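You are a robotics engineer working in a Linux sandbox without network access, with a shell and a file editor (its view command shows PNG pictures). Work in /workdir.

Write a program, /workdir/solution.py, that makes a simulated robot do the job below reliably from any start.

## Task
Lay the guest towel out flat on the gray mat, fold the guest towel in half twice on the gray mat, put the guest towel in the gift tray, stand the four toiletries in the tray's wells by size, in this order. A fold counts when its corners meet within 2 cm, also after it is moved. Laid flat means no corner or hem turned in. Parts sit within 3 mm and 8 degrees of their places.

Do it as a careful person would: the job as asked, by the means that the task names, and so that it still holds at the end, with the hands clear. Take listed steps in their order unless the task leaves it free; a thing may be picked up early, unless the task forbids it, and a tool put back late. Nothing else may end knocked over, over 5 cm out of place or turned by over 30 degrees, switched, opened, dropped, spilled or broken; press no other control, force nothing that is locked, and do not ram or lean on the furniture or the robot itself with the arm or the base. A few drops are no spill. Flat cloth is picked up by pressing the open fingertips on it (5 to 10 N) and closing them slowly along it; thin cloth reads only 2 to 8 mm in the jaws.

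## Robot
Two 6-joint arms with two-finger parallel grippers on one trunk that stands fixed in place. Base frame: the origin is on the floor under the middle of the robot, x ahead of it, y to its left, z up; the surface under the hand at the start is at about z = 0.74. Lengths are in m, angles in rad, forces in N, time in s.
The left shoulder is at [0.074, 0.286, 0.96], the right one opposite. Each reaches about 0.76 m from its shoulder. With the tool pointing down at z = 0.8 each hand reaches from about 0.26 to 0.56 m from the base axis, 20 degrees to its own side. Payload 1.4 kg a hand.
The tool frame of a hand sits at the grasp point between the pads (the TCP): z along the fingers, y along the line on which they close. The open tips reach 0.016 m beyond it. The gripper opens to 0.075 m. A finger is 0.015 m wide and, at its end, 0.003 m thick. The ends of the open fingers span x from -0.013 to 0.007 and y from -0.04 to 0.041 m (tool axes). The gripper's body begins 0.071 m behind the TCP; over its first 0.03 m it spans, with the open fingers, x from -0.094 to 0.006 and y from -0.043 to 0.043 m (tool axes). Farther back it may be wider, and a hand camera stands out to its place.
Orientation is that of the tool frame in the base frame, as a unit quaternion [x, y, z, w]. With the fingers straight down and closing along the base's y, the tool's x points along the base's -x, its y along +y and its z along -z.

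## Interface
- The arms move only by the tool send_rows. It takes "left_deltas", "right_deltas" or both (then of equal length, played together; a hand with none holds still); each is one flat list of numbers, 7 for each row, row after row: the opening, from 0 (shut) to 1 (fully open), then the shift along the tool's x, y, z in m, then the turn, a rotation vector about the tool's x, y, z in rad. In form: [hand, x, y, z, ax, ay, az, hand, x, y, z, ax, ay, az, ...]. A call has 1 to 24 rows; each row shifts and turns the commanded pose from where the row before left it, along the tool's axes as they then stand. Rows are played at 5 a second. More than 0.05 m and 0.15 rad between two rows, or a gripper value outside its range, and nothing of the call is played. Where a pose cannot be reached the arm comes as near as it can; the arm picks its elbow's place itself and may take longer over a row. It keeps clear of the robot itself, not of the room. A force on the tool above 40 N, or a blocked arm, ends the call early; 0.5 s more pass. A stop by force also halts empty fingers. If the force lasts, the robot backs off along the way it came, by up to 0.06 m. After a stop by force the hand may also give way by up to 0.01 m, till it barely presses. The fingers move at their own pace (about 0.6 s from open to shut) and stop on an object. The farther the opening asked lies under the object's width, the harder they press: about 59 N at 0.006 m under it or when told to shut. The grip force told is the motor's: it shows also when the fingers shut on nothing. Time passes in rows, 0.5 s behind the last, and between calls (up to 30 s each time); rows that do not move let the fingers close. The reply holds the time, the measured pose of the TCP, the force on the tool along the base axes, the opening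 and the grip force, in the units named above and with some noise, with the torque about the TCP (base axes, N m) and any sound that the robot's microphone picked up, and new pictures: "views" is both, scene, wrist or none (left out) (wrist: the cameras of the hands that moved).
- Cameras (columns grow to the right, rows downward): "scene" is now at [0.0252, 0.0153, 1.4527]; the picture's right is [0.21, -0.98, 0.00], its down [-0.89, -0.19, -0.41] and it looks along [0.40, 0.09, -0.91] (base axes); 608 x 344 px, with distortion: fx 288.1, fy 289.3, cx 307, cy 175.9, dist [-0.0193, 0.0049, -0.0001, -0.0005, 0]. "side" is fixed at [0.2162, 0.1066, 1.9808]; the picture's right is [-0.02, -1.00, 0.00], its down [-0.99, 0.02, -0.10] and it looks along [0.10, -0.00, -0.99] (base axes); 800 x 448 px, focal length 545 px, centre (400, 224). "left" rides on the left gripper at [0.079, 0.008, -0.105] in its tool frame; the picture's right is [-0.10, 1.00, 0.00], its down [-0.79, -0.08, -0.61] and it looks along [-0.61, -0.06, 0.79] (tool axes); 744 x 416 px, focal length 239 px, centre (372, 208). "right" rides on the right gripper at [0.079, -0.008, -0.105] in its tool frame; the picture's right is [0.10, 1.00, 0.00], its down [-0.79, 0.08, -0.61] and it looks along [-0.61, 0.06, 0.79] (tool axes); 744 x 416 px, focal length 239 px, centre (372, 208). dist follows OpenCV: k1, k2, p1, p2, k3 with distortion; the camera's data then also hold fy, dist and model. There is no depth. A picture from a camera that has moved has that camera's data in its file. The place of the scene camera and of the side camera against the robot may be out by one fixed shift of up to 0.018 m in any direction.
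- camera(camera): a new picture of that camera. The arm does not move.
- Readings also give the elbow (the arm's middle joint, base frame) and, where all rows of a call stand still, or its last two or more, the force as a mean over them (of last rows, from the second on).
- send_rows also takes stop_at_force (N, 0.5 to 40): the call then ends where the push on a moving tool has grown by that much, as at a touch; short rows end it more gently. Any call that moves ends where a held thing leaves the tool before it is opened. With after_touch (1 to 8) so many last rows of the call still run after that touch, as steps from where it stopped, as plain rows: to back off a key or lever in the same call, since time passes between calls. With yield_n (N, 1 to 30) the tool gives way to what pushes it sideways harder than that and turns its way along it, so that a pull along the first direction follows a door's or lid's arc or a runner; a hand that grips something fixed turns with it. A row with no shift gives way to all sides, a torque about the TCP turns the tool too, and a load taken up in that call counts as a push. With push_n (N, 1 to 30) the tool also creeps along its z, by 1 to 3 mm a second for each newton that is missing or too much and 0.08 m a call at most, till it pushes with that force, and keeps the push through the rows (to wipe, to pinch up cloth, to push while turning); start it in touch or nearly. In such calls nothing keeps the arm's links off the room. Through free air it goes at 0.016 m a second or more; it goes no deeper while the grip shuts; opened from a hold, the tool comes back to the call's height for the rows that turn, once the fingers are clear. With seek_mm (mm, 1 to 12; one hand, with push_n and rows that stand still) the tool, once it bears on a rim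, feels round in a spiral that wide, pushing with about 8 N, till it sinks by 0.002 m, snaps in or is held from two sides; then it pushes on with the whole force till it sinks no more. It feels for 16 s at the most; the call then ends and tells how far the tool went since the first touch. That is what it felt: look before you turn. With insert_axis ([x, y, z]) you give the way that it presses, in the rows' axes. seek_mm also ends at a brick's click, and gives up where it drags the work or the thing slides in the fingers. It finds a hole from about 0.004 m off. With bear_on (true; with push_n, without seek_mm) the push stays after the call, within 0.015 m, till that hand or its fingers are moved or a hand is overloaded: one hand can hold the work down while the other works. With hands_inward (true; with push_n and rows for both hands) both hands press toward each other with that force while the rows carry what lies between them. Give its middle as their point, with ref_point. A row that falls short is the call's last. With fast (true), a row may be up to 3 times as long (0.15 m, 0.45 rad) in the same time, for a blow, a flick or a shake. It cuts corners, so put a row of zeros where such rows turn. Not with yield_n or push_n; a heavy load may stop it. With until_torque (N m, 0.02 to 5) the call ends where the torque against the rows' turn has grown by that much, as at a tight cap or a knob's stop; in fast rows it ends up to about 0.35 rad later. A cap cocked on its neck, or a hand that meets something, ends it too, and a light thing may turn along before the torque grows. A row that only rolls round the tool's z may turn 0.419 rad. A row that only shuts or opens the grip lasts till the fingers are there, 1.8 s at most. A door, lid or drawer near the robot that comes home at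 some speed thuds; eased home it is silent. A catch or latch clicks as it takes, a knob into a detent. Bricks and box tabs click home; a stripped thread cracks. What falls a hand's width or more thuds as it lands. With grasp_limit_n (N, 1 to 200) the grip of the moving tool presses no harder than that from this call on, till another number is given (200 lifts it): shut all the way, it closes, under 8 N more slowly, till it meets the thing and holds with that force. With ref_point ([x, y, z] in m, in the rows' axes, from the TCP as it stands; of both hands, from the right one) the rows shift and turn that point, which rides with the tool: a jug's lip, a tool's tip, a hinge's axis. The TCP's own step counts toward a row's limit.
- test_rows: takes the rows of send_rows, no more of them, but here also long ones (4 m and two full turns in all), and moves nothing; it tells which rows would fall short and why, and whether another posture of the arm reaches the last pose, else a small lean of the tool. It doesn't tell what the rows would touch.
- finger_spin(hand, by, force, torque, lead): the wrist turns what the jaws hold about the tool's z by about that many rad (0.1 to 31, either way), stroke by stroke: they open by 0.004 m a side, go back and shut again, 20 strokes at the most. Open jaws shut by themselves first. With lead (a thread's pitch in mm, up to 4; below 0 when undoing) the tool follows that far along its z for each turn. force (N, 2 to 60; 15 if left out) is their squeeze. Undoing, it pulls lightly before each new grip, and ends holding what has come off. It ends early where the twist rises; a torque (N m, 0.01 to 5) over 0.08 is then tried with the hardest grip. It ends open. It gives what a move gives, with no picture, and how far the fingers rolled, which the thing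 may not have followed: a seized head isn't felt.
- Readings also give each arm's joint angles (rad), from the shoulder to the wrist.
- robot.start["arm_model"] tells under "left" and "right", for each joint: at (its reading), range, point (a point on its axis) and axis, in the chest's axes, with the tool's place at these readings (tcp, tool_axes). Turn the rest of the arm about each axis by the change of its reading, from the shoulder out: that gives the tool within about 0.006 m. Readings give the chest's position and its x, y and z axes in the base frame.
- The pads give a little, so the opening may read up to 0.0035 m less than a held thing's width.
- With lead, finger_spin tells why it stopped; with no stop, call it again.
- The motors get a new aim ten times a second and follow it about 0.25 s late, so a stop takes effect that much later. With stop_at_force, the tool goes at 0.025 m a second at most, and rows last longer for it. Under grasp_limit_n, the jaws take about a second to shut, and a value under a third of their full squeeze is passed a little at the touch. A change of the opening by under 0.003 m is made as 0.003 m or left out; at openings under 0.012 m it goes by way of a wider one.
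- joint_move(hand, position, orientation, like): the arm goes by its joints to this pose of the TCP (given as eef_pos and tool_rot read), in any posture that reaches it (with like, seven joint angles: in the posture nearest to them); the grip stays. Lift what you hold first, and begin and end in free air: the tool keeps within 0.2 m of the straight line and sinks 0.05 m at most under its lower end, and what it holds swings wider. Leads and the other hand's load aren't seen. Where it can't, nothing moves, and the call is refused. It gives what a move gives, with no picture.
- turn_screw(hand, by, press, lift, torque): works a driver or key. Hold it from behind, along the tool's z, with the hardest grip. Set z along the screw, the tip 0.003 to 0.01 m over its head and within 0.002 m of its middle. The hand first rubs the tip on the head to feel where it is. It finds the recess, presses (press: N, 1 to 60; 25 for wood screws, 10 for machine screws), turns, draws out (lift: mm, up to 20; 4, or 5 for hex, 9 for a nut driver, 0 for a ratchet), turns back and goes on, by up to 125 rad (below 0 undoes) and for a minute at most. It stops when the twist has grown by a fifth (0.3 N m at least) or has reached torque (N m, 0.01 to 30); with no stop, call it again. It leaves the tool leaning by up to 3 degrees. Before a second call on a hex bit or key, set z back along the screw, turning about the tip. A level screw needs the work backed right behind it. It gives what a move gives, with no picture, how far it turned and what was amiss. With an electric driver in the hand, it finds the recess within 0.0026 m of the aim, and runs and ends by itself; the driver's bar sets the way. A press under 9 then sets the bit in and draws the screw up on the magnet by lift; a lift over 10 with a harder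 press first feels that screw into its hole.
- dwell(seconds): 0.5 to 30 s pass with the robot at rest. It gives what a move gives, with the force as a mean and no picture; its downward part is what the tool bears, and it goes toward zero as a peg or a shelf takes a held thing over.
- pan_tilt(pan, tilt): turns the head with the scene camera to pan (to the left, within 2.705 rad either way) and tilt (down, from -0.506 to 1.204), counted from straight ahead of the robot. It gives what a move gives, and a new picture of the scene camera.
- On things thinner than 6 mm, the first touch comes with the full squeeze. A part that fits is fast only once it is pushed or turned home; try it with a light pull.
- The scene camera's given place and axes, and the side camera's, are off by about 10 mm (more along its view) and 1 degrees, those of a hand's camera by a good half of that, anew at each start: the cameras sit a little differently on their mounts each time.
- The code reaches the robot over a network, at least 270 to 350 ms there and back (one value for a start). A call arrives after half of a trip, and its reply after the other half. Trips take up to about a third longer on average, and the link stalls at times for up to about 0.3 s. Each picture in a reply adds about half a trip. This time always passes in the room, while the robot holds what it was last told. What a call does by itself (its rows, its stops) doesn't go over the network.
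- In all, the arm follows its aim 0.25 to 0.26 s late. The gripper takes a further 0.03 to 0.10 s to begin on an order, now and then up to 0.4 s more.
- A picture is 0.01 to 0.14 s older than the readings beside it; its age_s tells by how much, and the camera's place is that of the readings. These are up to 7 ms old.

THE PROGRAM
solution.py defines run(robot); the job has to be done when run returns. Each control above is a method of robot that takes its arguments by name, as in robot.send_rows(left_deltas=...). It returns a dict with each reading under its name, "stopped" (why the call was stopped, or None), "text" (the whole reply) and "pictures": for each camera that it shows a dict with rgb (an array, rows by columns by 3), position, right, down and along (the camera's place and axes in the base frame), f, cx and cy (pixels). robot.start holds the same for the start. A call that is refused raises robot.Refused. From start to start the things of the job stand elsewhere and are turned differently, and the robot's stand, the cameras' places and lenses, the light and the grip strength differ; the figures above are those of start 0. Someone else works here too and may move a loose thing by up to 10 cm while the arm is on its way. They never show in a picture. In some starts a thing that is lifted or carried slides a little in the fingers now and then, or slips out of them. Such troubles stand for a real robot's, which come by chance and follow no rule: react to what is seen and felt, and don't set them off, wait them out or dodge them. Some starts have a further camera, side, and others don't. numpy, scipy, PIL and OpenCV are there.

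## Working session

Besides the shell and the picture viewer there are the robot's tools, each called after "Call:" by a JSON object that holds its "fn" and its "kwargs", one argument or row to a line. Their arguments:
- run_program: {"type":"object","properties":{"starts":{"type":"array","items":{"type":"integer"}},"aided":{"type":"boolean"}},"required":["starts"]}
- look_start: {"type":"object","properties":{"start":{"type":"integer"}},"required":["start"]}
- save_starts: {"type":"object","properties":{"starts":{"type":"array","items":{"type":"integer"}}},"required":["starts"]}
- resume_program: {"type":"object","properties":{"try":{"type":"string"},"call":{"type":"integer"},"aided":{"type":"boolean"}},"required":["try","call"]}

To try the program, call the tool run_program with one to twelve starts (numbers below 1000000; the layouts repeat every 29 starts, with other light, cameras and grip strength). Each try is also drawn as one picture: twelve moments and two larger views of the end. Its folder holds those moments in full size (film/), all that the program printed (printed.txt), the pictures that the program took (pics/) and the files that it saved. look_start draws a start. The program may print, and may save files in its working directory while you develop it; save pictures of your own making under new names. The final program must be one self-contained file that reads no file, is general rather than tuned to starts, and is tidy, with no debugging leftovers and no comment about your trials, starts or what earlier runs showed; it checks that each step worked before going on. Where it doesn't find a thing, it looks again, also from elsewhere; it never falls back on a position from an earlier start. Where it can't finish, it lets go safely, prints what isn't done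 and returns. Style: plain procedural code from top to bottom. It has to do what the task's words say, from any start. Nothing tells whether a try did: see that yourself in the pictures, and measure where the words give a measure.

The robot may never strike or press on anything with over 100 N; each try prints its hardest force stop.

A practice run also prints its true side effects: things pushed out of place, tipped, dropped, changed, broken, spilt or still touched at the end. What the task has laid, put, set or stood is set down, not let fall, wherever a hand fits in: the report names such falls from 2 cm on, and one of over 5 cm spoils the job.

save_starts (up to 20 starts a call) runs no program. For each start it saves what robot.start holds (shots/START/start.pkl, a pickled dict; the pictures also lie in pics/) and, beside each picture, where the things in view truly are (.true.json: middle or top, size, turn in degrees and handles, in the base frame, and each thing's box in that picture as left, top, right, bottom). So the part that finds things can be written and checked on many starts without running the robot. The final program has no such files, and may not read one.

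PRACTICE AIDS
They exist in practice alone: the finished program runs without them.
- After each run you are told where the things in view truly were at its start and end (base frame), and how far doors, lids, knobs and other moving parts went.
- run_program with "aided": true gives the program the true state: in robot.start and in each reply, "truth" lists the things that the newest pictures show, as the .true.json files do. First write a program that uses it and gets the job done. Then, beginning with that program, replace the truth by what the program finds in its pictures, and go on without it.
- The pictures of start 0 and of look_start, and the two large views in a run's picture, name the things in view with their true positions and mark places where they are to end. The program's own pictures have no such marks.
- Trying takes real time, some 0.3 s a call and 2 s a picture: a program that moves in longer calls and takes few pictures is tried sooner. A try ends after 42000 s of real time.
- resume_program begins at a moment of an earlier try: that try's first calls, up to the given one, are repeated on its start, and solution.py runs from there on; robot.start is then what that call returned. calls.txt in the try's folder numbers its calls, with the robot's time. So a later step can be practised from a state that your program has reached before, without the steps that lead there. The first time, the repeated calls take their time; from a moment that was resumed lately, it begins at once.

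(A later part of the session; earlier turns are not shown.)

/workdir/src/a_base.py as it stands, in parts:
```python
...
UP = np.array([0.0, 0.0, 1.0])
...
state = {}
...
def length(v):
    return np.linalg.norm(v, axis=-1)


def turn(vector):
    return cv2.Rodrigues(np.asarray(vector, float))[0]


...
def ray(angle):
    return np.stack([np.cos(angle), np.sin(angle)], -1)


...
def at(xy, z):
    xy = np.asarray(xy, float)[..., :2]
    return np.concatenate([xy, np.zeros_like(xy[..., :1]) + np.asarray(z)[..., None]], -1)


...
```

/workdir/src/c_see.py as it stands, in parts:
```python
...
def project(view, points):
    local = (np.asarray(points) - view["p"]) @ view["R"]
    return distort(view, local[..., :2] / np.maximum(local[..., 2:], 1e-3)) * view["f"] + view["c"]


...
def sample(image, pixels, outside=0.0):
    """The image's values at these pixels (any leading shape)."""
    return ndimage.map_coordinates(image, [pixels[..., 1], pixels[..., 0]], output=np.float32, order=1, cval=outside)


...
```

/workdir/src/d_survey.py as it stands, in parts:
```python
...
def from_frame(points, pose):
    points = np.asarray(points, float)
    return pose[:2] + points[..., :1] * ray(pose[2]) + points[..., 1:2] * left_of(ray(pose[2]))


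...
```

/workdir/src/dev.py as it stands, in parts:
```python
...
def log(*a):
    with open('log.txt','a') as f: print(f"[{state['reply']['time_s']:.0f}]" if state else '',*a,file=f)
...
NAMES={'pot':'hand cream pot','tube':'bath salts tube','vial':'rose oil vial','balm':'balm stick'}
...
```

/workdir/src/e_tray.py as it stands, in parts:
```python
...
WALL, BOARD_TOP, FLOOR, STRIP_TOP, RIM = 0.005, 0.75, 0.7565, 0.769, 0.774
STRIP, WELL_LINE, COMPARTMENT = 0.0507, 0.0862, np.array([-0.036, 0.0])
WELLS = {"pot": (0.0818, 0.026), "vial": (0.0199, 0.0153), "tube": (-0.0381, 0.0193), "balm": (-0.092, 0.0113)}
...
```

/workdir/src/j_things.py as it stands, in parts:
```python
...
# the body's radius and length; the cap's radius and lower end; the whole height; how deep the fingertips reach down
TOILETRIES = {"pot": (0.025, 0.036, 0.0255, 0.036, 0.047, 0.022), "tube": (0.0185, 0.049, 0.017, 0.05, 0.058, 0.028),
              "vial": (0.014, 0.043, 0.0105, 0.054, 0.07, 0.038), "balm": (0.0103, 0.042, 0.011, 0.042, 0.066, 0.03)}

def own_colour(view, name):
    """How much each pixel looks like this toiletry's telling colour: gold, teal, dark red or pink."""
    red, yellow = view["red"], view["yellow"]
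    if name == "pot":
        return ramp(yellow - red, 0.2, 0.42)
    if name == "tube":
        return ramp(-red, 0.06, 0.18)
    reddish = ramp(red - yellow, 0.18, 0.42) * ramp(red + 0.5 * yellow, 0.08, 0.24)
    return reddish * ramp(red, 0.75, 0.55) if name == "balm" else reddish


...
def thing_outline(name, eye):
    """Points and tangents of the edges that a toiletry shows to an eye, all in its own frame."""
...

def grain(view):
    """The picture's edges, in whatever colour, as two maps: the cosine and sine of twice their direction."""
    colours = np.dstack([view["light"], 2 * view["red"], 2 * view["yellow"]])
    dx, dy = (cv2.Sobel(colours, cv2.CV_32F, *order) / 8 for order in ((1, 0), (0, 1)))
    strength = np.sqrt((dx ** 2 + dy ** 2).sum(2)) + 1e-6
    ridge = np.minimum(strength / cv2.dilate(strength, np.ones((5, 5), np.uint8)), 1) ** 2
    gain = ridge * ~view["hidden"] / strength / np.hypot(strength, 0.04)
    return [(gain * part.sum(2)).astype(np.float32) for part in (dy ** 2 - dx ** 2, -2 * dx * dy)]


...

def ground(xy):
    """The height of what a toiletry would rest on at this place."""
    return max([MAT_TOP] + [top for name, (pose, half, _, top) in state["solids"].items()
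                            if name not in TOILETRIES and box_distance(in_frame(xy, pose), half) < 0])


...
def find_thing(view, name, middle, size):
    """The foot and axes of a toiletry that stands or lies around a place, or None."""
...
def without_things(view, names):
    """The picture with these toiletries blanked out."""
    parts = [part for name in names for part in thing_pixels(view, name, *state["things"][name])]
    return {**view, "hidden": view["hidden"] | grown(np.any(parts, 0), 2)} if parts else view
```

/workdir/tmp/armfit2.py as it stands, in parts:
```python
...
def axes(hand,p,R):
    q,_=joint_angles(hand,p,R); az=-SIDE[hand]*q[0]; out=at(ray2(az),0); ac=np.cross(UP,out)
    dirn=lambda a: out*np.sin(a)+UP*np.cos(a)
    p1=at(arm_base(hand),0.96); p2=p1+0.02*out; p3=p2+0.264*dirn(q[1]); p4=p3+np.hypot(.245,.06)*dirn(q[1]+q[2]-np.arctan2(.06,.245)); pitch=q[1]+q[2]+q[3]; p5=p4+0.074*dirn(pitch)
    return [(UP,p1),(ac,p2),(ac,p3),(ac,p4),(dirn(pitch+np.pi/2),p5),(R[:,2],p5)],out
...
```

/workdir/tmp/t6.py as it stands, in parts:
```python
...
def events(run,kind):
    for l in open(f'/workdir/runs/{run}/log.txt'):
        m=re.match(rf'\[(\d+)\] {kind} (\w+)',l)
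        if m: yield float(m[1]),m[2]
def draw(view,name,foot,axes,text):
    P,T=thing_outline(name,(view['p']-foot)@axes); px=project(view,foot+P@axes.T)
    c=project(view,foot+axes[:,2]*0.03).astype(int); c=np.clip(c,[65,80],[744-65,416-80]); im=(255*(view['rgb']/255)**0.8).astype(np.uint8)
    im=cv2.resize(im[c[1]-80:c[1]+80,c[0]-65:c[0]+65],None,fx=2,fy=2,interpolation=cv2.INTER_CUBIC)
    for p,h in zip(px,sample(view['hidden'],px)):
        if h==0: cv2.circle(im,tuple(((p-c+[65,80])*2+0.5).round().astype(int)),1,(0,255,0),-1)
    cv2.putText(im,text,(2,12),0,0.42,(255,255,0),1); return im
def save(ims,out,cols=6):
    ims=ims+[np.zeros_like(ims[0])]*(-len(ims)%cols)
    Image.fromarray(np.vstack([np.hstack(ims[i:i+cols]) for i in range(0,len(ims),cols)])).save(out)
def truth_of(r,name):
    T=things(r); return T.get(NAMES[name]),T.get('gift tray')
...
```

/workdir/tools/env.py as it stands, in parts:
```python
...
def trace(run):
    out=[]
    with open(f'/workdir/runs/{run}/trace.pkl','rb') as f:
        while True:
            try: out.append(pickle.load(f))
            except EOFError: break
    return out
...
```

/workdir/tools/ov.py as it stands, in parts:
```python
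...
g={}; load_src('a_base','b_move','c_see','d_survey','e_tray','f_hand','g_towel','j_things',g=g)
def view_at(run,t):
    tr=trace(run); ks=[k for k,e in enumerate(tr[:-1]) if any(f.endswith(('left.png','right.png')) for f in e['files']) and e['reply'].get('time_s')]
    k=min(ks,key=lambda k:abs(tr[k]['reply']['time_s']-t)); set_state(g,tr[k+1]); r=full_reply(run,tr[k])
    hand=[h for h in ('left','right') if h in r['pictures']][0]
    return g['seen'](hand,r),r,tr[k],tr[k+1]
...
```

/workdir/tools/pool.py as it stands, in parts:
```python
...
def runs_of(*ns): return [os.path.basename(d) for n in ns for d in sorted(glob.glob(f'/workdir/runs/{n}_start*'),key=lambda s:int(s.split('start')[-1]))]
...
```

View /workdir/tmp/o.png

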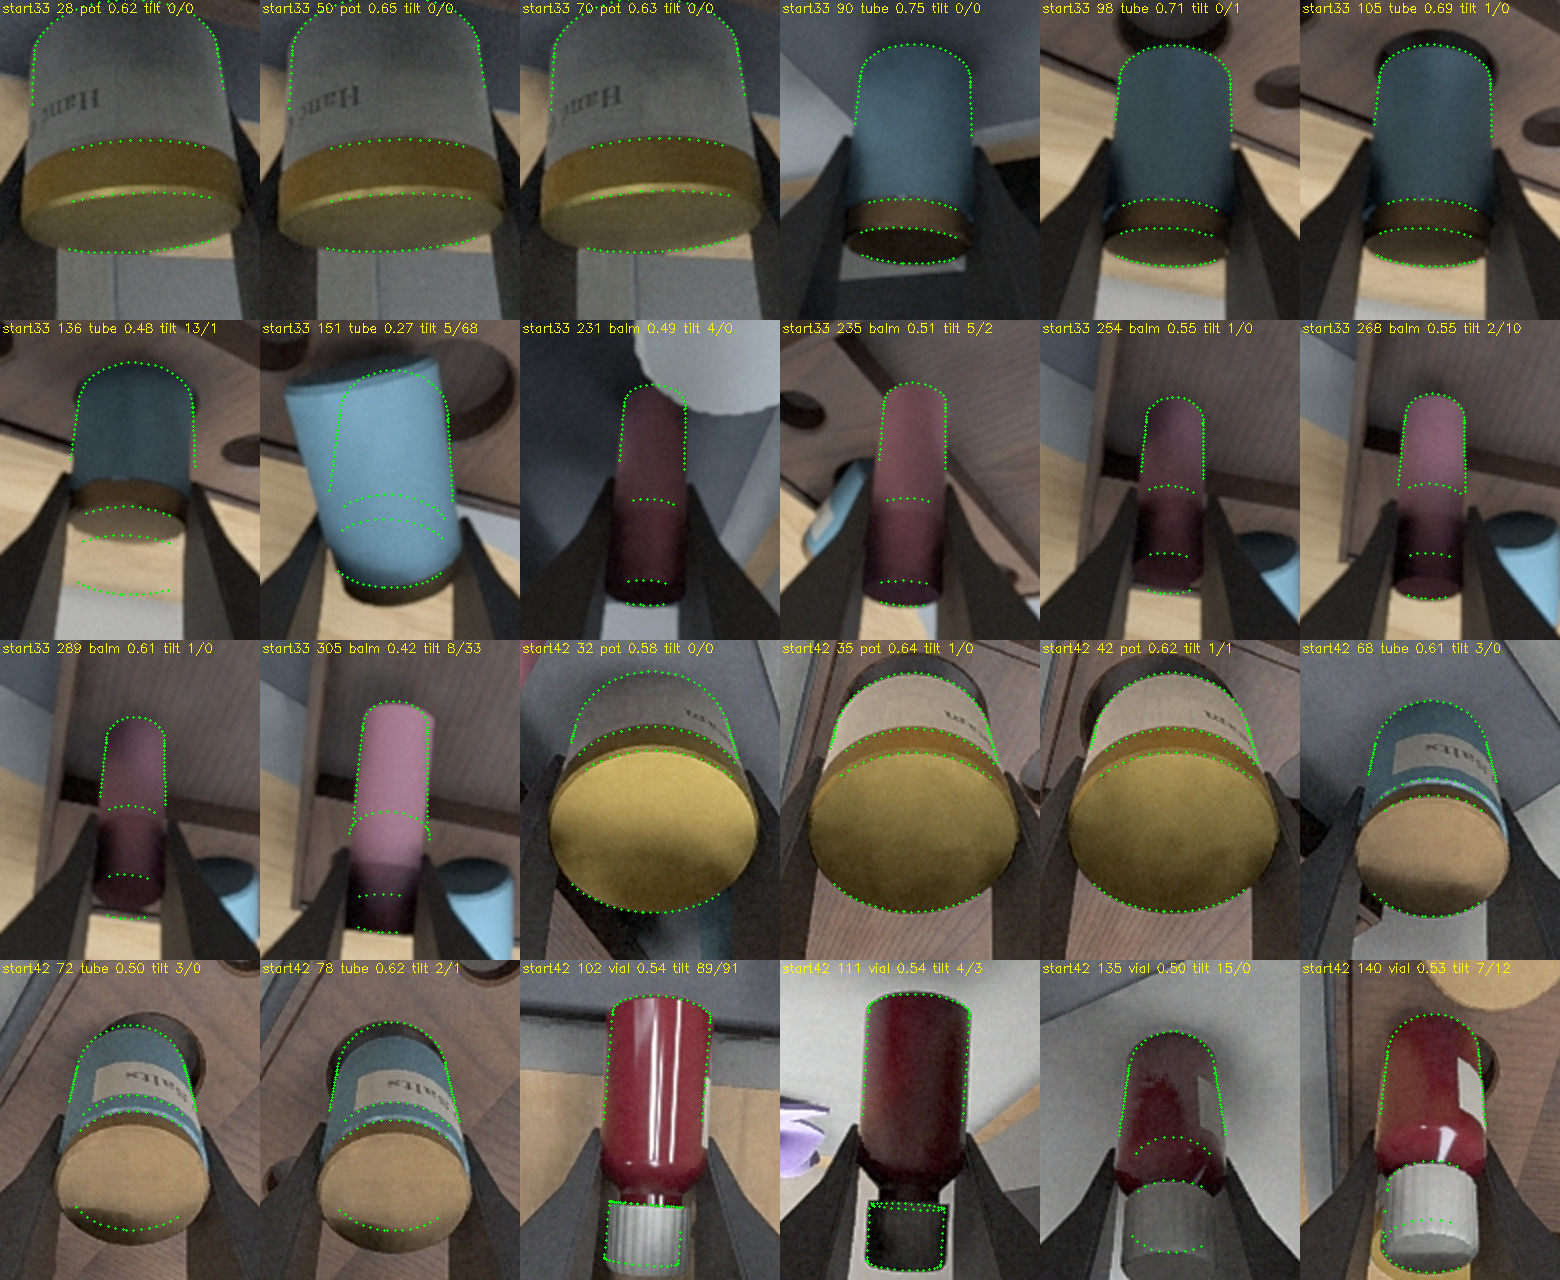

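View /workdir/tmp/o2.png

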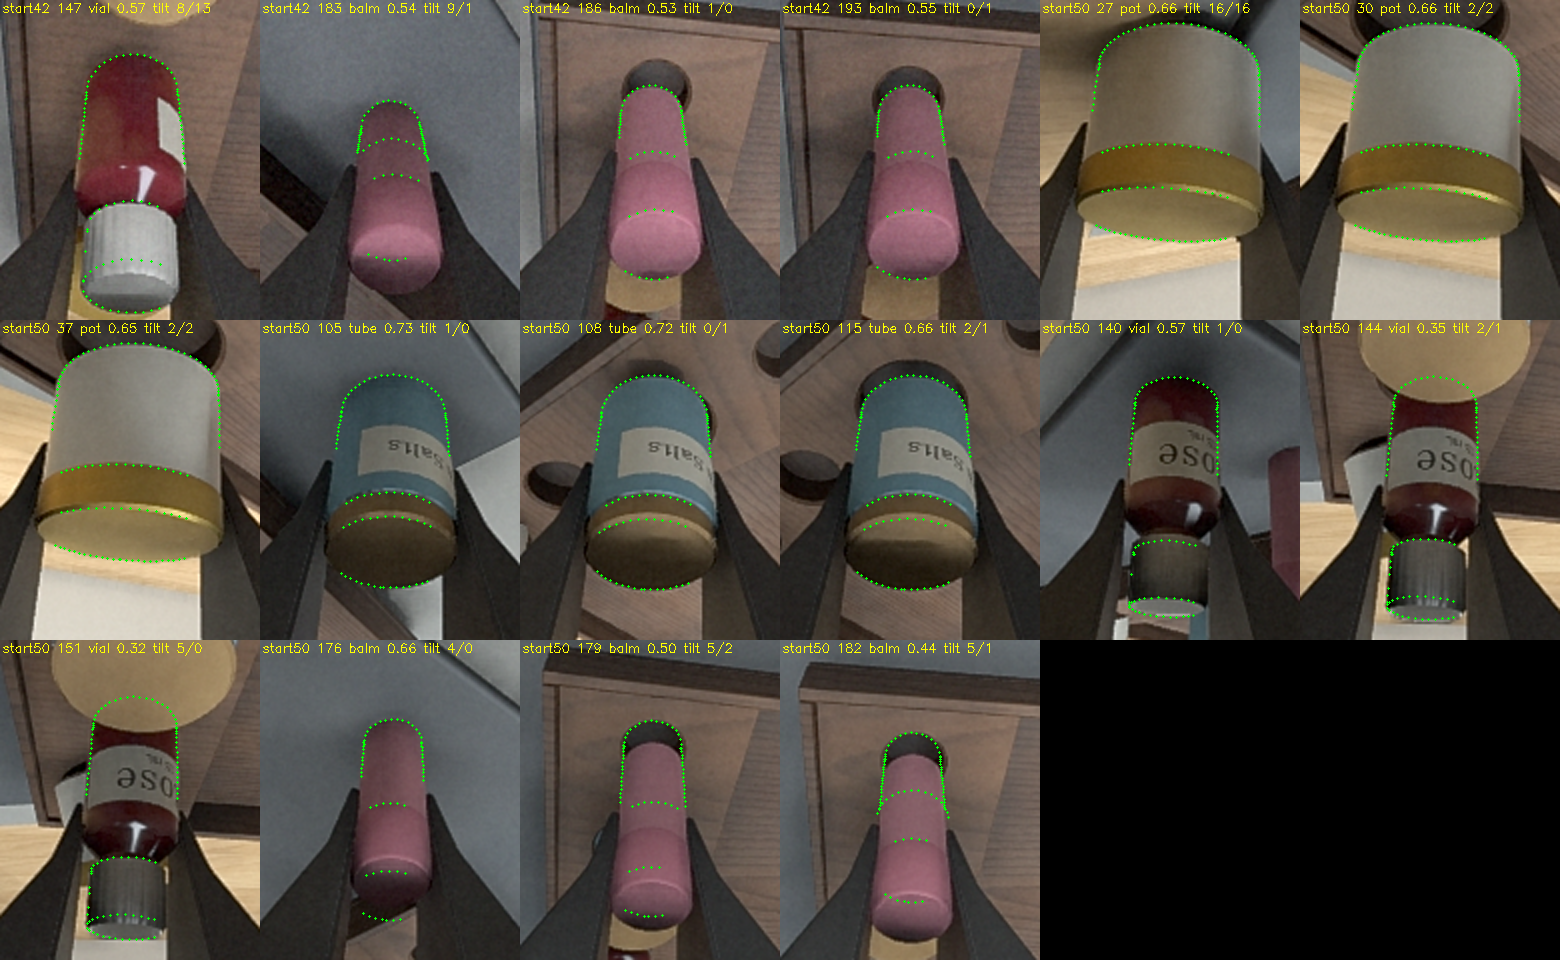

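```bash
cd /workdir && python - <<'EOF'
s=open('/workdir/src/j_things.py').read()
a=s.index('def grain'); b=s.index('def ground')
s=s[:a]+'''def grain(layers, faint):
    """The edges in layers of a picture as two maps: the cosine and the sine of twice their direction."""
    dx, dy = (np.dstack([cv2.Sobel(layer, cv2.CV_32F, *order) / 8 for layer in layers]) for order in ((1, 0), (0, 1)))
    strength = length(np.dstack([dx, dy])) + 1e-6
    ridge = (strength / cv2.dilate(strength, np.ones((5, 5), np.uint8))) ** 2
    return np.dstack([(dy ** 2 - dx ** 2).sum(2), -2 * (dx * dy).sum(2)]) * (ridge / strength / np.hypot(strength, faint))[..., None]


def fit_thing(view, name, foot, axes, spread):
    """A toiletry's foot and axes as a picture tells, and how well its outline then lies on edges.

    The spread is that of its middle along its own axes, and of its tilts about the first two."""
    edges = grain([view["light"], 2 * view["red"], 2 * view["yellow"]], 0.04)
    edges += 0.6 * grain([cv2.GaussianBlur(own_colour(view, name), (0, 0), 0.8)], 0.15)
    half, chance = UP * TOILETRIES[name][4] / 2, np.random.default_rng(0)
    mean, shape = np.zeros(5), np.diag(spread) * 1.3
    for count, blur in zip([5000, 2000] + [400] * 8, np.geomspace(2.0, 0.6, 10)):
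        tried = mean + chance.normal(size=(count, 5)) @ shape.T * (np.arange(count) > 0)[:, None]
        turned = axes @ Rotation.from_rotvec(tried[:, 2:] @ np.eye(3, k=-1)).as_matrix()
        feet = foot + (tried[:, :3] + half) @ axes.T - turned @ half
        points, tangents = thing_outline(name, (view["p"] - feet[0]) @ turned[0])
        pixels = project(view, feet[:, None] + points @ turned.transpose(0, 2, 1))
        run = project(view, feet[0] + (points + tangents * 1e-3) @ turned[0].T) - pixels[0]
        twice = ray(2 * np.arctan2(run[:, 1], run[:, 0])) * length(run)[:, None] / length(run).sum()
        soft = cv2.GaussianBlur(edges, (0, 0), blur) * np.hypot(blur, 1)
        agrees = sum(sample(soft[..., k], pixels) @ twice[:, k] for k in range(2))
        best = tried[np.argsort(0.012 * ((tried / spread) ** 2).sum(1) - agrees)[:30]]
        mean, shape = best[:5].mean(0), np.linalg.cholesky(1.3 * np.cov(best.T) + 0.05 * shape @ shape.T)
    return feet[0], turned[0], agrees[0]


'''+s[b:]
open('/workdir/src/j_things.py','w').write(s)
EOF
sed -i "s/if h==0: cv2.circle/if 1: cv2.circle/" tmp/t6.py; time python tmp/t6.py | grep -vE 'start33 (1[35]|2|3)[0-9]+ '
```

```text
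start33 50 pot 0.64 tilt 0/0 [20.9 -0.1 19.9] [-0.49  0.   -0.87] 
start33 70 pot 0.61 tilt 0/0 [20.7  0.4 21.9] [-0.48  0.   -0.88] 
start33 90 tube 0.74 tilt 0/0 [15.  -1.1 40.8] [-0.47 -0.   -0.88] 
start33 98 tube 0.70 tilt 1/1 [12.6 -0.3 41.7] [-0.45  0.01 -0.89] err toolx -0.7 tooly -0.3 z -0.1 (0.94)
start33 105 tube 0.75 tilt 0/0 [13.  -0.5 41.8] [-0.45  0.01 -0.89] err toolx -0.8 tooly -0.8 z -0.1 (0.93)
start42 32 pot 0.70 tilt 1/0 [ 0.5 -0.9 36. ] [-0.01  0.   -1.  ] 
start42 35 pot 0.72 tilt 1/0 [ 0.7 -1.  37.4] [-0.02  0.   -1.  ] err toolx -0.9 tooly 0.1 z -3.0 (0.97)
start42 42 pot 0.73 tilt 1/1 [ 1.  -1.1 37.2] [-0.02 -0.   -1.  ] err toolx -1.1 tooly -0.3 z -3.1 (0.98)
start42 68 tube 0.75 tilt 6/0 [ 4.8 -0.5 39.4] [ 0.1  -0.01 -1.  ] 
start42 72 tube 0.77 tilt 6/0 [ 4.9 -0.2 39.1] [ 0.1  -0.02 -1.  ] err toolx 3.6 tooly 0.6 z 6.2 (0.97)
start42 78 tube 0.77 tilt 4/1 [ 5.1 -0.5 39.3] [ 0.1  -0.01 -1.  ] err toolx 3.3 tooly 0.6 z 6.2 (0.98)
start42 102 vial 0.72 tilt 89/91 [32.2  0.8 38.5] [-0.78 -0.01 -0.62] 
start42 111 vial 0.70 tilt 4/3 [31.1 -0.9 37.4] [-0.73  0.01 -0.69] 
start42 135 vial 0.56 tilt 5/0 [18.6 -1.  42.8] [-0.24 -0.01 -0.97] 
start42 140 vial 0.62 tilt 8/12 [18.7 -0.  42. ] [-0.23  0.   -0.97] err toolx 1.5 tooly 0.4 z 2.2 (0.96)
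start42 147 vial 0.69 tilt 8/13 [19.  -0.7 42.2] [-0.23  0.   -0.97] err toolx 1.9 tooly -0.5 z 3.1 (0.95)
start42 183 balm 0.72 tilt 1/1 [ 2.4 -1.  47.6] [-0.    0.01 -1.  ] 
start42 186 balm 0.77 tilt 1/0 [ 3.6 -0.5 46.8] [-0.01  0.01 -1.  ] err toolx 0.3 tooly 0.3 z -0.4 (0.97)
start42 193 balm 0.78 tilt 2/1 [ 3.7 -0.3 45.7] [ 0.01  0.01 -1.  ] err toolx 1.5 tooly 0.6 z 1.5 (0.99)
start50 27 pot 0.70 tilt 16/16 [19.9  1.4 28. ] [-0.51 -0.02 -0.86] 
start50 30 pot 0.67 tilt 2/2 [19.4  1.  27.9] [-0.51 -0.02 -0.86] err toolx -1.5 tooly 0.3 z -0.7 (0.98)
start50 37 pot 0.67 tilt 2/2 [19.8  1.2 28. ] [-0.51 -0.02 -0.86] err toolx -2.1 tooly -0.1 z -0.1 (0.97)
start50 105 tube 0.69 tilt 1/0 [ 8.9  0.4 41.4] [-0.19 -0.01 -0.98] 
start50 108 tube 0.77 tilt 9/1 [ 9.   0.7 38.3] [-0.05 -0.02 -1.  ] err toolx 3.3 tooly 0.4 z 2.5 (0.98)
start50 115 tube 0.79 tilt 7/1 [ 8.9  0.5 38. ] [-0.05 -0.02 -1.  ] err toolx 4.0 tooly 0.3 z 3.4 (0.96)
start50 140 vial 0.56 tilt 2/0 [20.3  0.1 42.7] [-0.45  0.   -0.89] 
start50 144 vial 0.39 tilt 2/1 [22.8  0.6 42.6] [-0.43 -0.01 -0.9 ] err toolx 1.8 tooly 0.1 z 0.1 (1.00)
start50 151 vial 0.36 tilt 6/0 [21.5  0.4 42.3] [-0.4  -0.01 -0.92] err toolx 1.3 tooly -0.7 z 1.0 (0.99)
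start50 176 balm 0.76 tilt 1/0 [ 6.   0.6 47.5] [-0.09 -0.01 -1.  ] 
start50 179 balm 0.75 tilt 2/2 [ 8.2  0.5 46. ] [-0.06 -0.01 -1.  ] err toolx 2.1 tooly 0.0 z 2.5 (0.97)
start50 182 balm 0.77 tilt 3/1 [ 8.1  0.6 46. ] [-0.06 -0.01 -1.  ] err toolx 2.7 tooly -0.1 z 2.2 (0.99)
real	0m21.851s
user	0m26.508s
sys	0m1.086s
```

View /workdir/tmp/o.png

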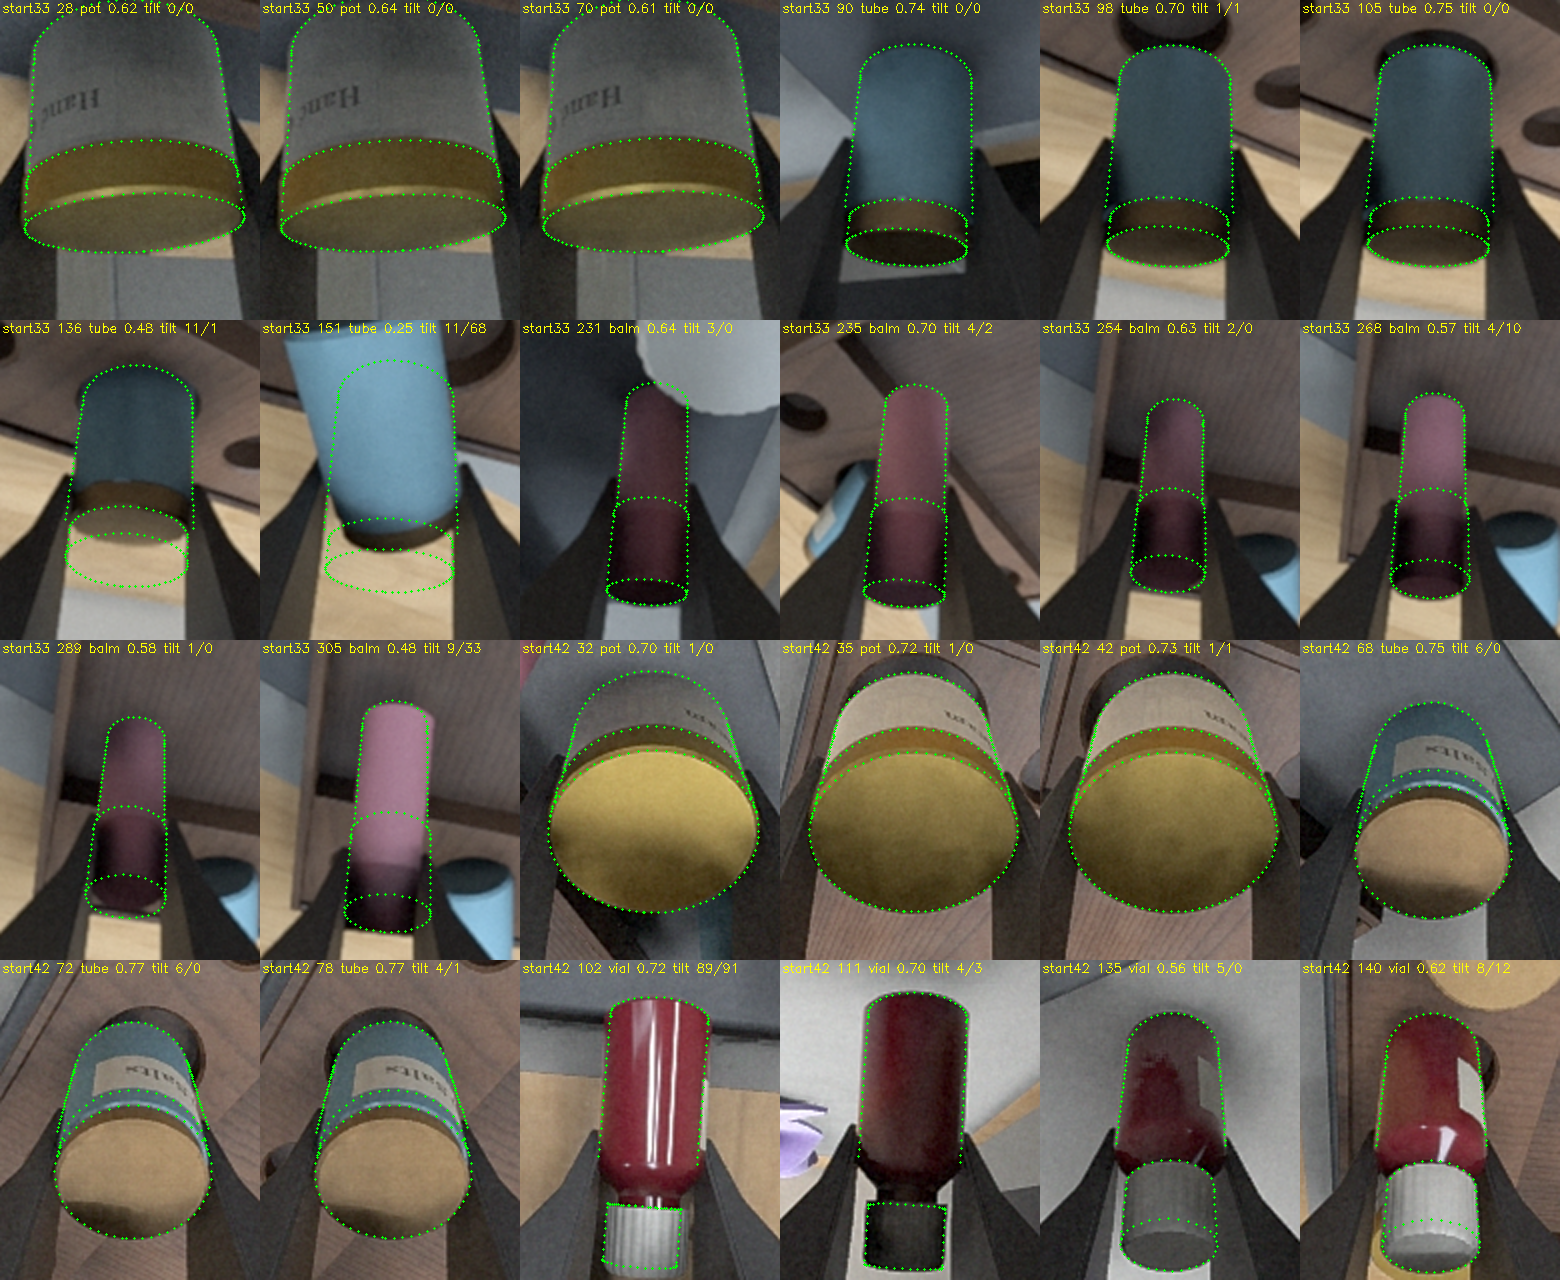

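```bash
cd /workdir && cat > tmp/t7.py <<'EOF'
import sys; sys.path.insert(0,'/workdir/tmp')
from t6 import *
from scipy.optimize import minimize
data={n:[] for n in NAMES}
for run in runs_of('020'):
    for t,name in events(run,'held'):
        view,r,e,nxt=view_at(run,t); p,R=view['tool']; foot,axes=nxt['st']['things'][name]; T,Y=truth_of(r,name)
        if T is None or (run=='020_start33' and 130<t<160) or (4<T['tilt']<80) or (name=='vial' and run=='020_start50' and t>141): continue
        mid=R.T@(foot+axes[:,2]*TOILETRIES[name][4]/2-p)*[1,0,1]; axis=R.T@(UP if T['tilt']<45 else axes[:,2])
        A=turn([0,np.arctan2(axis[0],axis[2]),0])
        foot,axes,ag=fit_thing(view,name,p+R@(mid-A[:,2]*TOILETRIES[name][4]/2),R@A,np.array([0.005,0.001,0.005,0.02,0.015]))
        E=grain([view["light"],2*view["red"],2*view["yellow"]],0.04)+0.6*grain([cv2.GaussianBlur(own_colour(view,name),(0,0),0.8)],0.15)
        data[name].append((view,foot,axes,cv2.GaussianBlur(E,(0,0),0.8)*1.28))
        print(run,t,name,round(ag,2),np.round(R.T@(foot-p)*1000,1))
def score(name,d):
    view,foot,axes,E=d; P,T=thing_outline(name,(view['p']-foot)@axes); px=project(view,foot+P@axes.T); run=project(view,foot+(P+T*1e-3)@axes.T)-px
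    tw=ray(2*np.arctan2(run[:,1],run[:,0]))*length(run)[:,None]/length(run).sum()
    def f(x):
        A=axes@turn([x[3]*.01,x[4]*.01,0]); q=project(view,foot+axes@x[:3]*1e-3+P@A.T)
        return -sum(sample(E[...,k],q)@tw[:,k] for k in range(2))+0.004*(x[3]**2+x[4]**2)
    return -minimize(f,np.zeros(5),method='Nelder-Mead',options=dict(initial_simplex=np.vstack([np.zeros(5),np.eye(5)*0.8]),xatol=0.1,fatol=1e-3)).fun
for name in NAMES:
    dims=list(TOILETRIES[name])
    def total(d): g['TOILETRIES'][name]=tuple(d); return np.mean([score(name,x) for x in data[name]])
    best=total(dims); print(name,len(data[name]),best)
    for st in (0.001,0.0005,0.0003):
        for k in (0,2,3,4):
            if (name,k) in (('pot',2),('tube',0),('balm',2),('vial',0)): continue
            for s in (1,-1):
                while True:
                    d=list(dims); d[k]+=s*st*(0.5 if k in(0,2) else 1); d[1]=min(d[1],d[3]); v=total(d)
                    if v>best+1e-3: best,dims=v,d
                    else: break
    print('  ',np.round(dims,4),best)
EOF
time python tmp/t7.py
```

```text
020_start33 28.0 pot 0.62 [19.2  0.2 21.5]
020_start33 50.0 pot 0.64 [20.9 -0.1 19.9]
020_start33 70.0 pot 0.61 [20.7  0.4 21.9]
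020_start33 90.0 tube 0.74 [15.  -1.1 40.9]
020_start33 98.0 tube 0.7 [12.8 -0.3 41.8]
020_start33 105.0 tube 0.75 [13.  -0.5 41.8]
020_start33 231.0 balm 0.65 [17.1 -1.1 44.8]
020_start33 235.0 balm 0.67 [17.7 -0.3 44.3]
020_start33 254.0 balm 0.59 [ 9.1  0.1 60.4]
020_start33 289.0 balm 0.58 [12.8  0.3 56.6]
020_start42 32.0 pot 0.7 [ 0.3 -0.9 36. ]
020_start42 35.0 pot 0.7 [ 0.4 -1.  37.4]
020_start42 42.0 pot 0.73 [ 0.8 -1.1 37.2]
020_start42 68.0 tube 0.63 [ 4.  -0.5 43.9]
020_start42 72.0 tube 0.67 [ 4.3 -0.1 43.2]
020_start42 78.0 tube 0.69 [ 4.3 -0.4 42.8]
020_start42 102.0 vial 0.72 [32.2  0.8 38.4]
020_start42 111.0 vial 0.68 [32.1 -1.  36.3]
020_start42 135.0 vial 0.51 [18.5 -1.  45.6]
020_start42 183.0 balm 0.72 [ 2.4 -1.  47.6]
020_start42 186.0 balm 0.77 [ 3.7 -0.5 46.4]
020_start42 193.0 balm 0.76 [ 3.4 -0.2 47.6]
020_start50 30.0 pot 0.65 [19.   1.1 28.2]
020_start50 37.0 pot 0.67 [19.7  1.2 28.1]
020_start50 105.0 tube 0.69 [ 9.   0.3 41.7]
020_start50 108.0 tube 0.7 [ 9.3  0.9 41.8]
020_start50 115.0 tube 0.71 [ 8.9  0.6 41. ]
020_start50 140.0 vial 0.55 [20.4  0.1 43.1]
020_start50 176.0 balm 0.76 [ 5.9  0.7 48.1]
020_start50 179.0 balm 0.74 [ 7.8  0.6 47.8]
020_start50 182.0 balm 0.76 [ 7.7  0.7 47.8]
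pot 8 0.6881028455137649
   [0.0253 0.035  0.0255 0.035  0.046  0.022 ] 0.7140940300450394
tube 9 0.7166564358716107
   [0.0185 0.049  0.0175 0.0515 0.058  0.028 ] 0.7520977405186825
vial 4 0.6278412213067234
   [0.014  0.043  0.0109 0.0525 0.0705 0.038 ] 0.6804199701028277
balm 10 0.7256696757756439
   [0.011  0.042  0.011  0.0455 0.065  0.03  ] 0.8065696566777223
real	0m24.138s
user	0m27.599s
sys	0m0.996s
```

```bash
cd /workdir && python - <<'EOF'
import re
s=open('/workdir/src/j_things.py').read()
a=s.index('TOILETRIES = {'); b=s.index('def own_colour')
s=s[:a]+'''TOILETRIES = {"pot": (0.0253, 0.035, 0.0255, 0.035, 0.046, 0.022), "tube": (0.0185, 0.049, 0.0175, 0.0515, 0.058, 0.028),
              "vial": (0.0142, 0.043, 0.011, 0.0525, 0.0705, 0.04), "balm": (0.0108, 0.044, 0.011, 0.045, 0.065, 0.03)}


'''+s[b:]
open('/workdir/src/j_things.py','w').write(s)
EOF
python tmp/t6.py | grep -vE 'start33 (1[35]|2|3)[0-9]+ ' | grep err
cat > tmp/t8.py <<'EOF'
import sys; sys.path.insert(0,'/workdir/tmp')
from t6 import *
ims=[]
for run in runs_of(sys.argv[1]):
    tr=trace(run); last=None
    for l in open(f'/workdir/runs/{run}/log.txt'):
        m=re.match(r'\[(\d+)\] (pick|in well) (\w+)',l)
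        if m and m[2]=='pick': last=m[3]
        t=re.match(r"  #\d+ t=([\d.]+) .*'views': 'wrist'",l)
        if m and m[2]=='in well': name,tt,kind=m[3],float(m[1]),'well'
        elif t and last: name,tt,kind=last,float(t[1]),'close'; last=None
        else: continue
        view,r,e,nxt=view_at(run,tt); T,Y=truth_of(r,name); state['things']=dict(e['st']['things'])
        if kind=='close':
            pose=find_thing(without_things(view,[o for o in('vial','balm') if o!=name]),name,state['things'][name][0][:2],0.13)
            if pose is None: print(run,tt,name,'NOT FOUND',state['score']); ims.append(draw(view,name,*state['things'][name],'none')); continue
        else: pose=at(from_frame([WELL_LINE,WELLS[name][0]],state['tray']),FLOOR),np.eye(3)
        lying=pose[1][2,2]<0.5
        a=fit_thing(view,name,*pose,np.array([0.005,0.005,0.005,0.12 if lying else 0.02,0.12 if lying else 0.02])); b=fit_thing(view,name,*pose,np.array([0.007,0.007,0.006,0.2,0.2]))
        s=''
        for f in (a,b): s+=f" | {f[2]:.2f} tilt {np.degrees(np.arccos(min(f[1][2,2],1))):.0f} off {np.round((f[0]+f[1][:,2]*TOILETRIES[name][4]/2-T['centre'])*1000) if T else ''}"
        print(run[4:],tt,kind,name,round(state['score'],2),'true tilt',T and T['tilt'],s); f=b if b[2]>a[2]+0.08 else a
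        ims.append(draw(view,name,*f[:2],f'{run[9:]} {tt} {kind} {f[2]:.2f}'))
save(ims[:30],'tmp/o.png')
EOF
python tmp/t8.py 020
```

```text
start33 98 tube 0.69 tilt 2/1 [12.3 -0.3 42.2] [-0.43  0.01 -0.9 ] err toolx -0.8 tooly -0.3 z -0.4 (0.94)
start33 105 tube 0.73 tilt 1/0 [12.7 -0.6 42.1] [-0.43  0.01 -0.9 ] err toolx -0.7 tooly -0.8 z -0.3 (0.93)
start42 35 pot 0.73 tilt 1/0 [ 0.6 -0.9 36.5] [-0.02 -0.   -1.  ] err toolx -1.0 tooly 0.1 z -2.6 (0.97)
start42 42 pot 0.75 tilt 1/1 [ 1.  -1.1 36.2] [-0.02 -0.   -1.  ] err toolx -1.1 tooly -0.2 z -2.6 (0.98)
start42 72 tube 0.77 tilt 1/0 [ 3.9 -0.1 43.8] [ 0.02 -0.01 -1.  ] err toolx 0.3 tooly 0.4 z 1.6 (0.97)
start42 78 tube 0.78 tilt 0/1 [ 4.  -0.3 43.9] [ 0.02 -0.01 -1.  ] err toolx 0.0 tooly 0.4 z 1.7 (0.98)
start42 140 vial 0.61 tilt 11/12 [17.7  0.4 45.8] [-0.29  0.01 -0.96] err toolx -2.1 tooly -0.2 z -1.5 (0.96)
start42 147 vial 0.66 tilt 12/13 [18.1 -0.4 46.2] [-0.29  0.01 -0.96] err toolx -1.8 tooly -1.0 z -0.9 (0.95)
start42 186 balm 0.84 tilt 1/0 [ 2.9 -0.4 46.8] [-0.02  0.01 -1.  ] err toolx -0.6 tooly 0.2 z -0.9 (0.97)
start42 193 balm 0.82 tilt 1/1 [ 2.7 -0.2 46.9] [-0.01  0.01 -1.  ] err toolx -0.3 tooly 0.4 z -0.1 (0.99)
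start50 30 pot 0.71 tilt 3/2 [19.7  0.9 26.3] [-0.51 -0.02 -0.86] err toolx -0.6 tooly 0.5 z 0.0 (0.99)
start50 37 pot 0.70 tilt 2/2 [20.1  1.  26.5] [-0.52 -0.02 -0.86] err toolx -1.3 tooly 0.1 z 0.6 (0.97)
start50 108 tube 0.80 tilt 2/1 [ 8.9  0.9 41.9] [-0.18 -0.01 -0.98] err toolx -1.2 tooly 0.1 z -0.6 (0.98)
start50 115 tube 0.81 tilt 0/1 [ 8.8  0.6 41.6] [-0.18 -0.01 -0.98] err toolx -0.4 tooly 0.1 z 0.1 (0.96)
start50 144 vial 0.41 tilt 1/1 [21.6  0.6 42.7] [-0.46 -0.   -0.89] err toolx -0.2 tooly -0.1 z 1.0 (1.00)
start50 151 vial 0.38 tilt 0/0 [22.8  0.3 42.7] [-0.48 -0.   -0.88] err toolx -1.1 tooly -0.9 z 0.4 (0.99)
start50 179 balm 0.83 tilt 1/2 [ 7.   0.7 48. ] [-0.12 -0.   -0.99] err toolx -0.9 tooly -0.3 z 0.2 (0.97)
start50 182 balm 0.85 tilt 0/1 [ 7.   0.7 47.8] [-0.11 -0.01 -0.99] err toolx -0.2 tooly -0.4 z 0.0 (0.99)
start33 21.1 close pot 0.91 true tilt 0  | 0.79 tilt 1 off [ 1. -6.  1.] | 0.80 tilt 2 off [ 1. -6.  1.]
start33 40.6 close pot 0.91 true tilt 0  | 0.80 tilt 1 off [ 2. -6.  1.] | 0.81 tilt 1 off [ 1. -6.  1.]
start33 62.5 close pot 0.94 true tilt 0  | 0.78 tilt 1 off [ 1. -7.  0.] | 0.80 tilt 1 off [ 1. -7.  1.]
start33 82.7 close tube 1.16 true tilt 0  | 0.82 tilt 2 off [-3.  4.  1.] | 0.84 tilt 3 off [-2.  3.  3.]Traceback (most recent call last):
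  File "/workdir/tmp/t8.py", line 22, in <module>
    print(run[4:],tt,kind,name,round(state['score'],2),'true tilt',T and T['tilt'],s); f=b if b[2]>a[2]+0.08 else a
                                     ~~~~~^^^^^^^^^
KeyError: 'score'
```

```bash
cd /workdir && sed -i "s/round(state\['score'\],2)/round(state.get('score',0),2)/" tmp/t8.py && python tmp/t8.py 020 | cut -c1-150 | tail -n +5
```

```text
start33 118.0 well tube 0 true tilt 0  | 0.63 tilt 1 off [-4.  1. -5.] | 0.59 tilt 16 off [ 1.  5. -6.]
start33 125.3 close tube 1.06 true tilt 0  | 0.51 tilt 1 off [-6. -2. -1.] | 0.65 tilt 9 off [-6. -2.  6.]
020_start33 163.0 vial NOT FOUND 0.4
020_start33 181.2 vial NOT FOUND 0.4
020_start33 200.8 vial NOT FOUND 0.4
start33 221.8 close balm 1.26 true tilt 0  | 1.14 tilt 0 off [-2.  5.  2.] | 1.14 tilt 1 off [-2.  5.  2.]
start33 245.8 close balm 1.26 true tilt 0  | 0.87 tilt 1 off [-7. -3.  3.] | 0.88 tilt 1 off [-6. -2.  2.]
start33 279.5 close balm 1.26 true tilt 0  | 0.89 tilt 1 off [-7. -2.  3.] | 0.89 tilt 1 off [-6. -2.  3.]
start42 21.4 close pot 1.4 true tilt 0  | 0.93 tilt 0 off [-2.  0.  2.] | 1.10 tilt 16 off [ 1.  5. -0.]
start42 56.0 well pot 0 true tilt 0  | 0.85 tilt 0 off [-3. -3. -5.] | 1.07 tilt 17 off [-5.  2. -7.]
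start42 58.4 close tube 0.91 true tilt 0  | 0.78 tilt 1 off [-4. -1.  5.] | 0.86 tilt 18 off [1. 6. 4.]
start42 87.0 well tube 0 true tilt 0  | 0.71 tilt 2 off [-4. -2.  2.] | 0.74 tilt 3 off [-4. -2.  3.]
start42 92.1 close vial 1.2 true tilt 91  | 0.79 tilt 86 off [-2. -3.  2.] | 0.78 tilt 85 off [-2. -3.  2.]
start42 126.6 close vial 1.11 true tilt 0  | 0.65 tilt 0 off [-3. -0. -2.] | 0.64 tilt 0 off [-3. -0. -3.]
start42 171.0 well vial 0 true tilt 0  | 0.57 tilt 0 off [-4. -2. -1.] | 0.66 tilt 5 off [-3. -1.  1.]
start42 173.3 close balm 1.38 true tilt 0  | 1.04 tilt 0 off [-2.  0.  2.] | 1.04 tilt 1 off [-2.  0.  3.]
start42 206.0 well balm 0 true tilt 0  | 0.89 tilt 1 off [-3. -1.  2.] | 0.90 tilt 2 off [-3. -1.  3.]
start50 19.0 close pot 0.98 true tilt 18  | 0.34 tilt 1 off [  2. -10.  -4.] | 0.83 tilt 18 off [-0. -4. -2.]
start50 73.8 close pot 0.72 true tilt 28  | 0.26 tilt 1 off [-8. -8.  8.] | 0.67 tilt 30 off [-3. -5. -3.]
start50 84.5 close pot 0.69 true tilt 28  | 0.25 tilt 1 off [-8. -8.  8.] | 0.68 tilt 29 off [-2. -5. -3.]
start50 95.5 close tube 1.02 true tilt 0  | 0.82 tilt 1 off [-1. -1. -1.] | 0.83 tilt 2 off [-1. -2. -0.]
start50 128.0 well tube 0 true tilt 0  | 0.60 tilt 1 off [-4. -3. -0.] | 0.67 tilt 10 off [-3. -3.  2.]
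start50 130.5 close vial 1.22 true tilt 0  | 0.74 tilt 0 off [-1. -1. -0.] | 0.74 tilt 0 off [-1. -1. -0.]
start50 163.0 well vial 0 true tilt 0  | 0.35 tilt 0 off [-1. -5. -2.] | 0.35 tilt 1 off [-0. -5. -2.]
start50 165.9 close balm 1.32 true tilt 0  | 1.13 tilt 0 off [-3. -0. -1.] | 1.13 tilt 0 off [-3. -0. -1.]
start50 191.0 well balm 0 true tilt 0  | 0.81 tilt 1 off [-2. -4.  1.] | 0.89 tilt 6 off [-2. -4.  3.]
```

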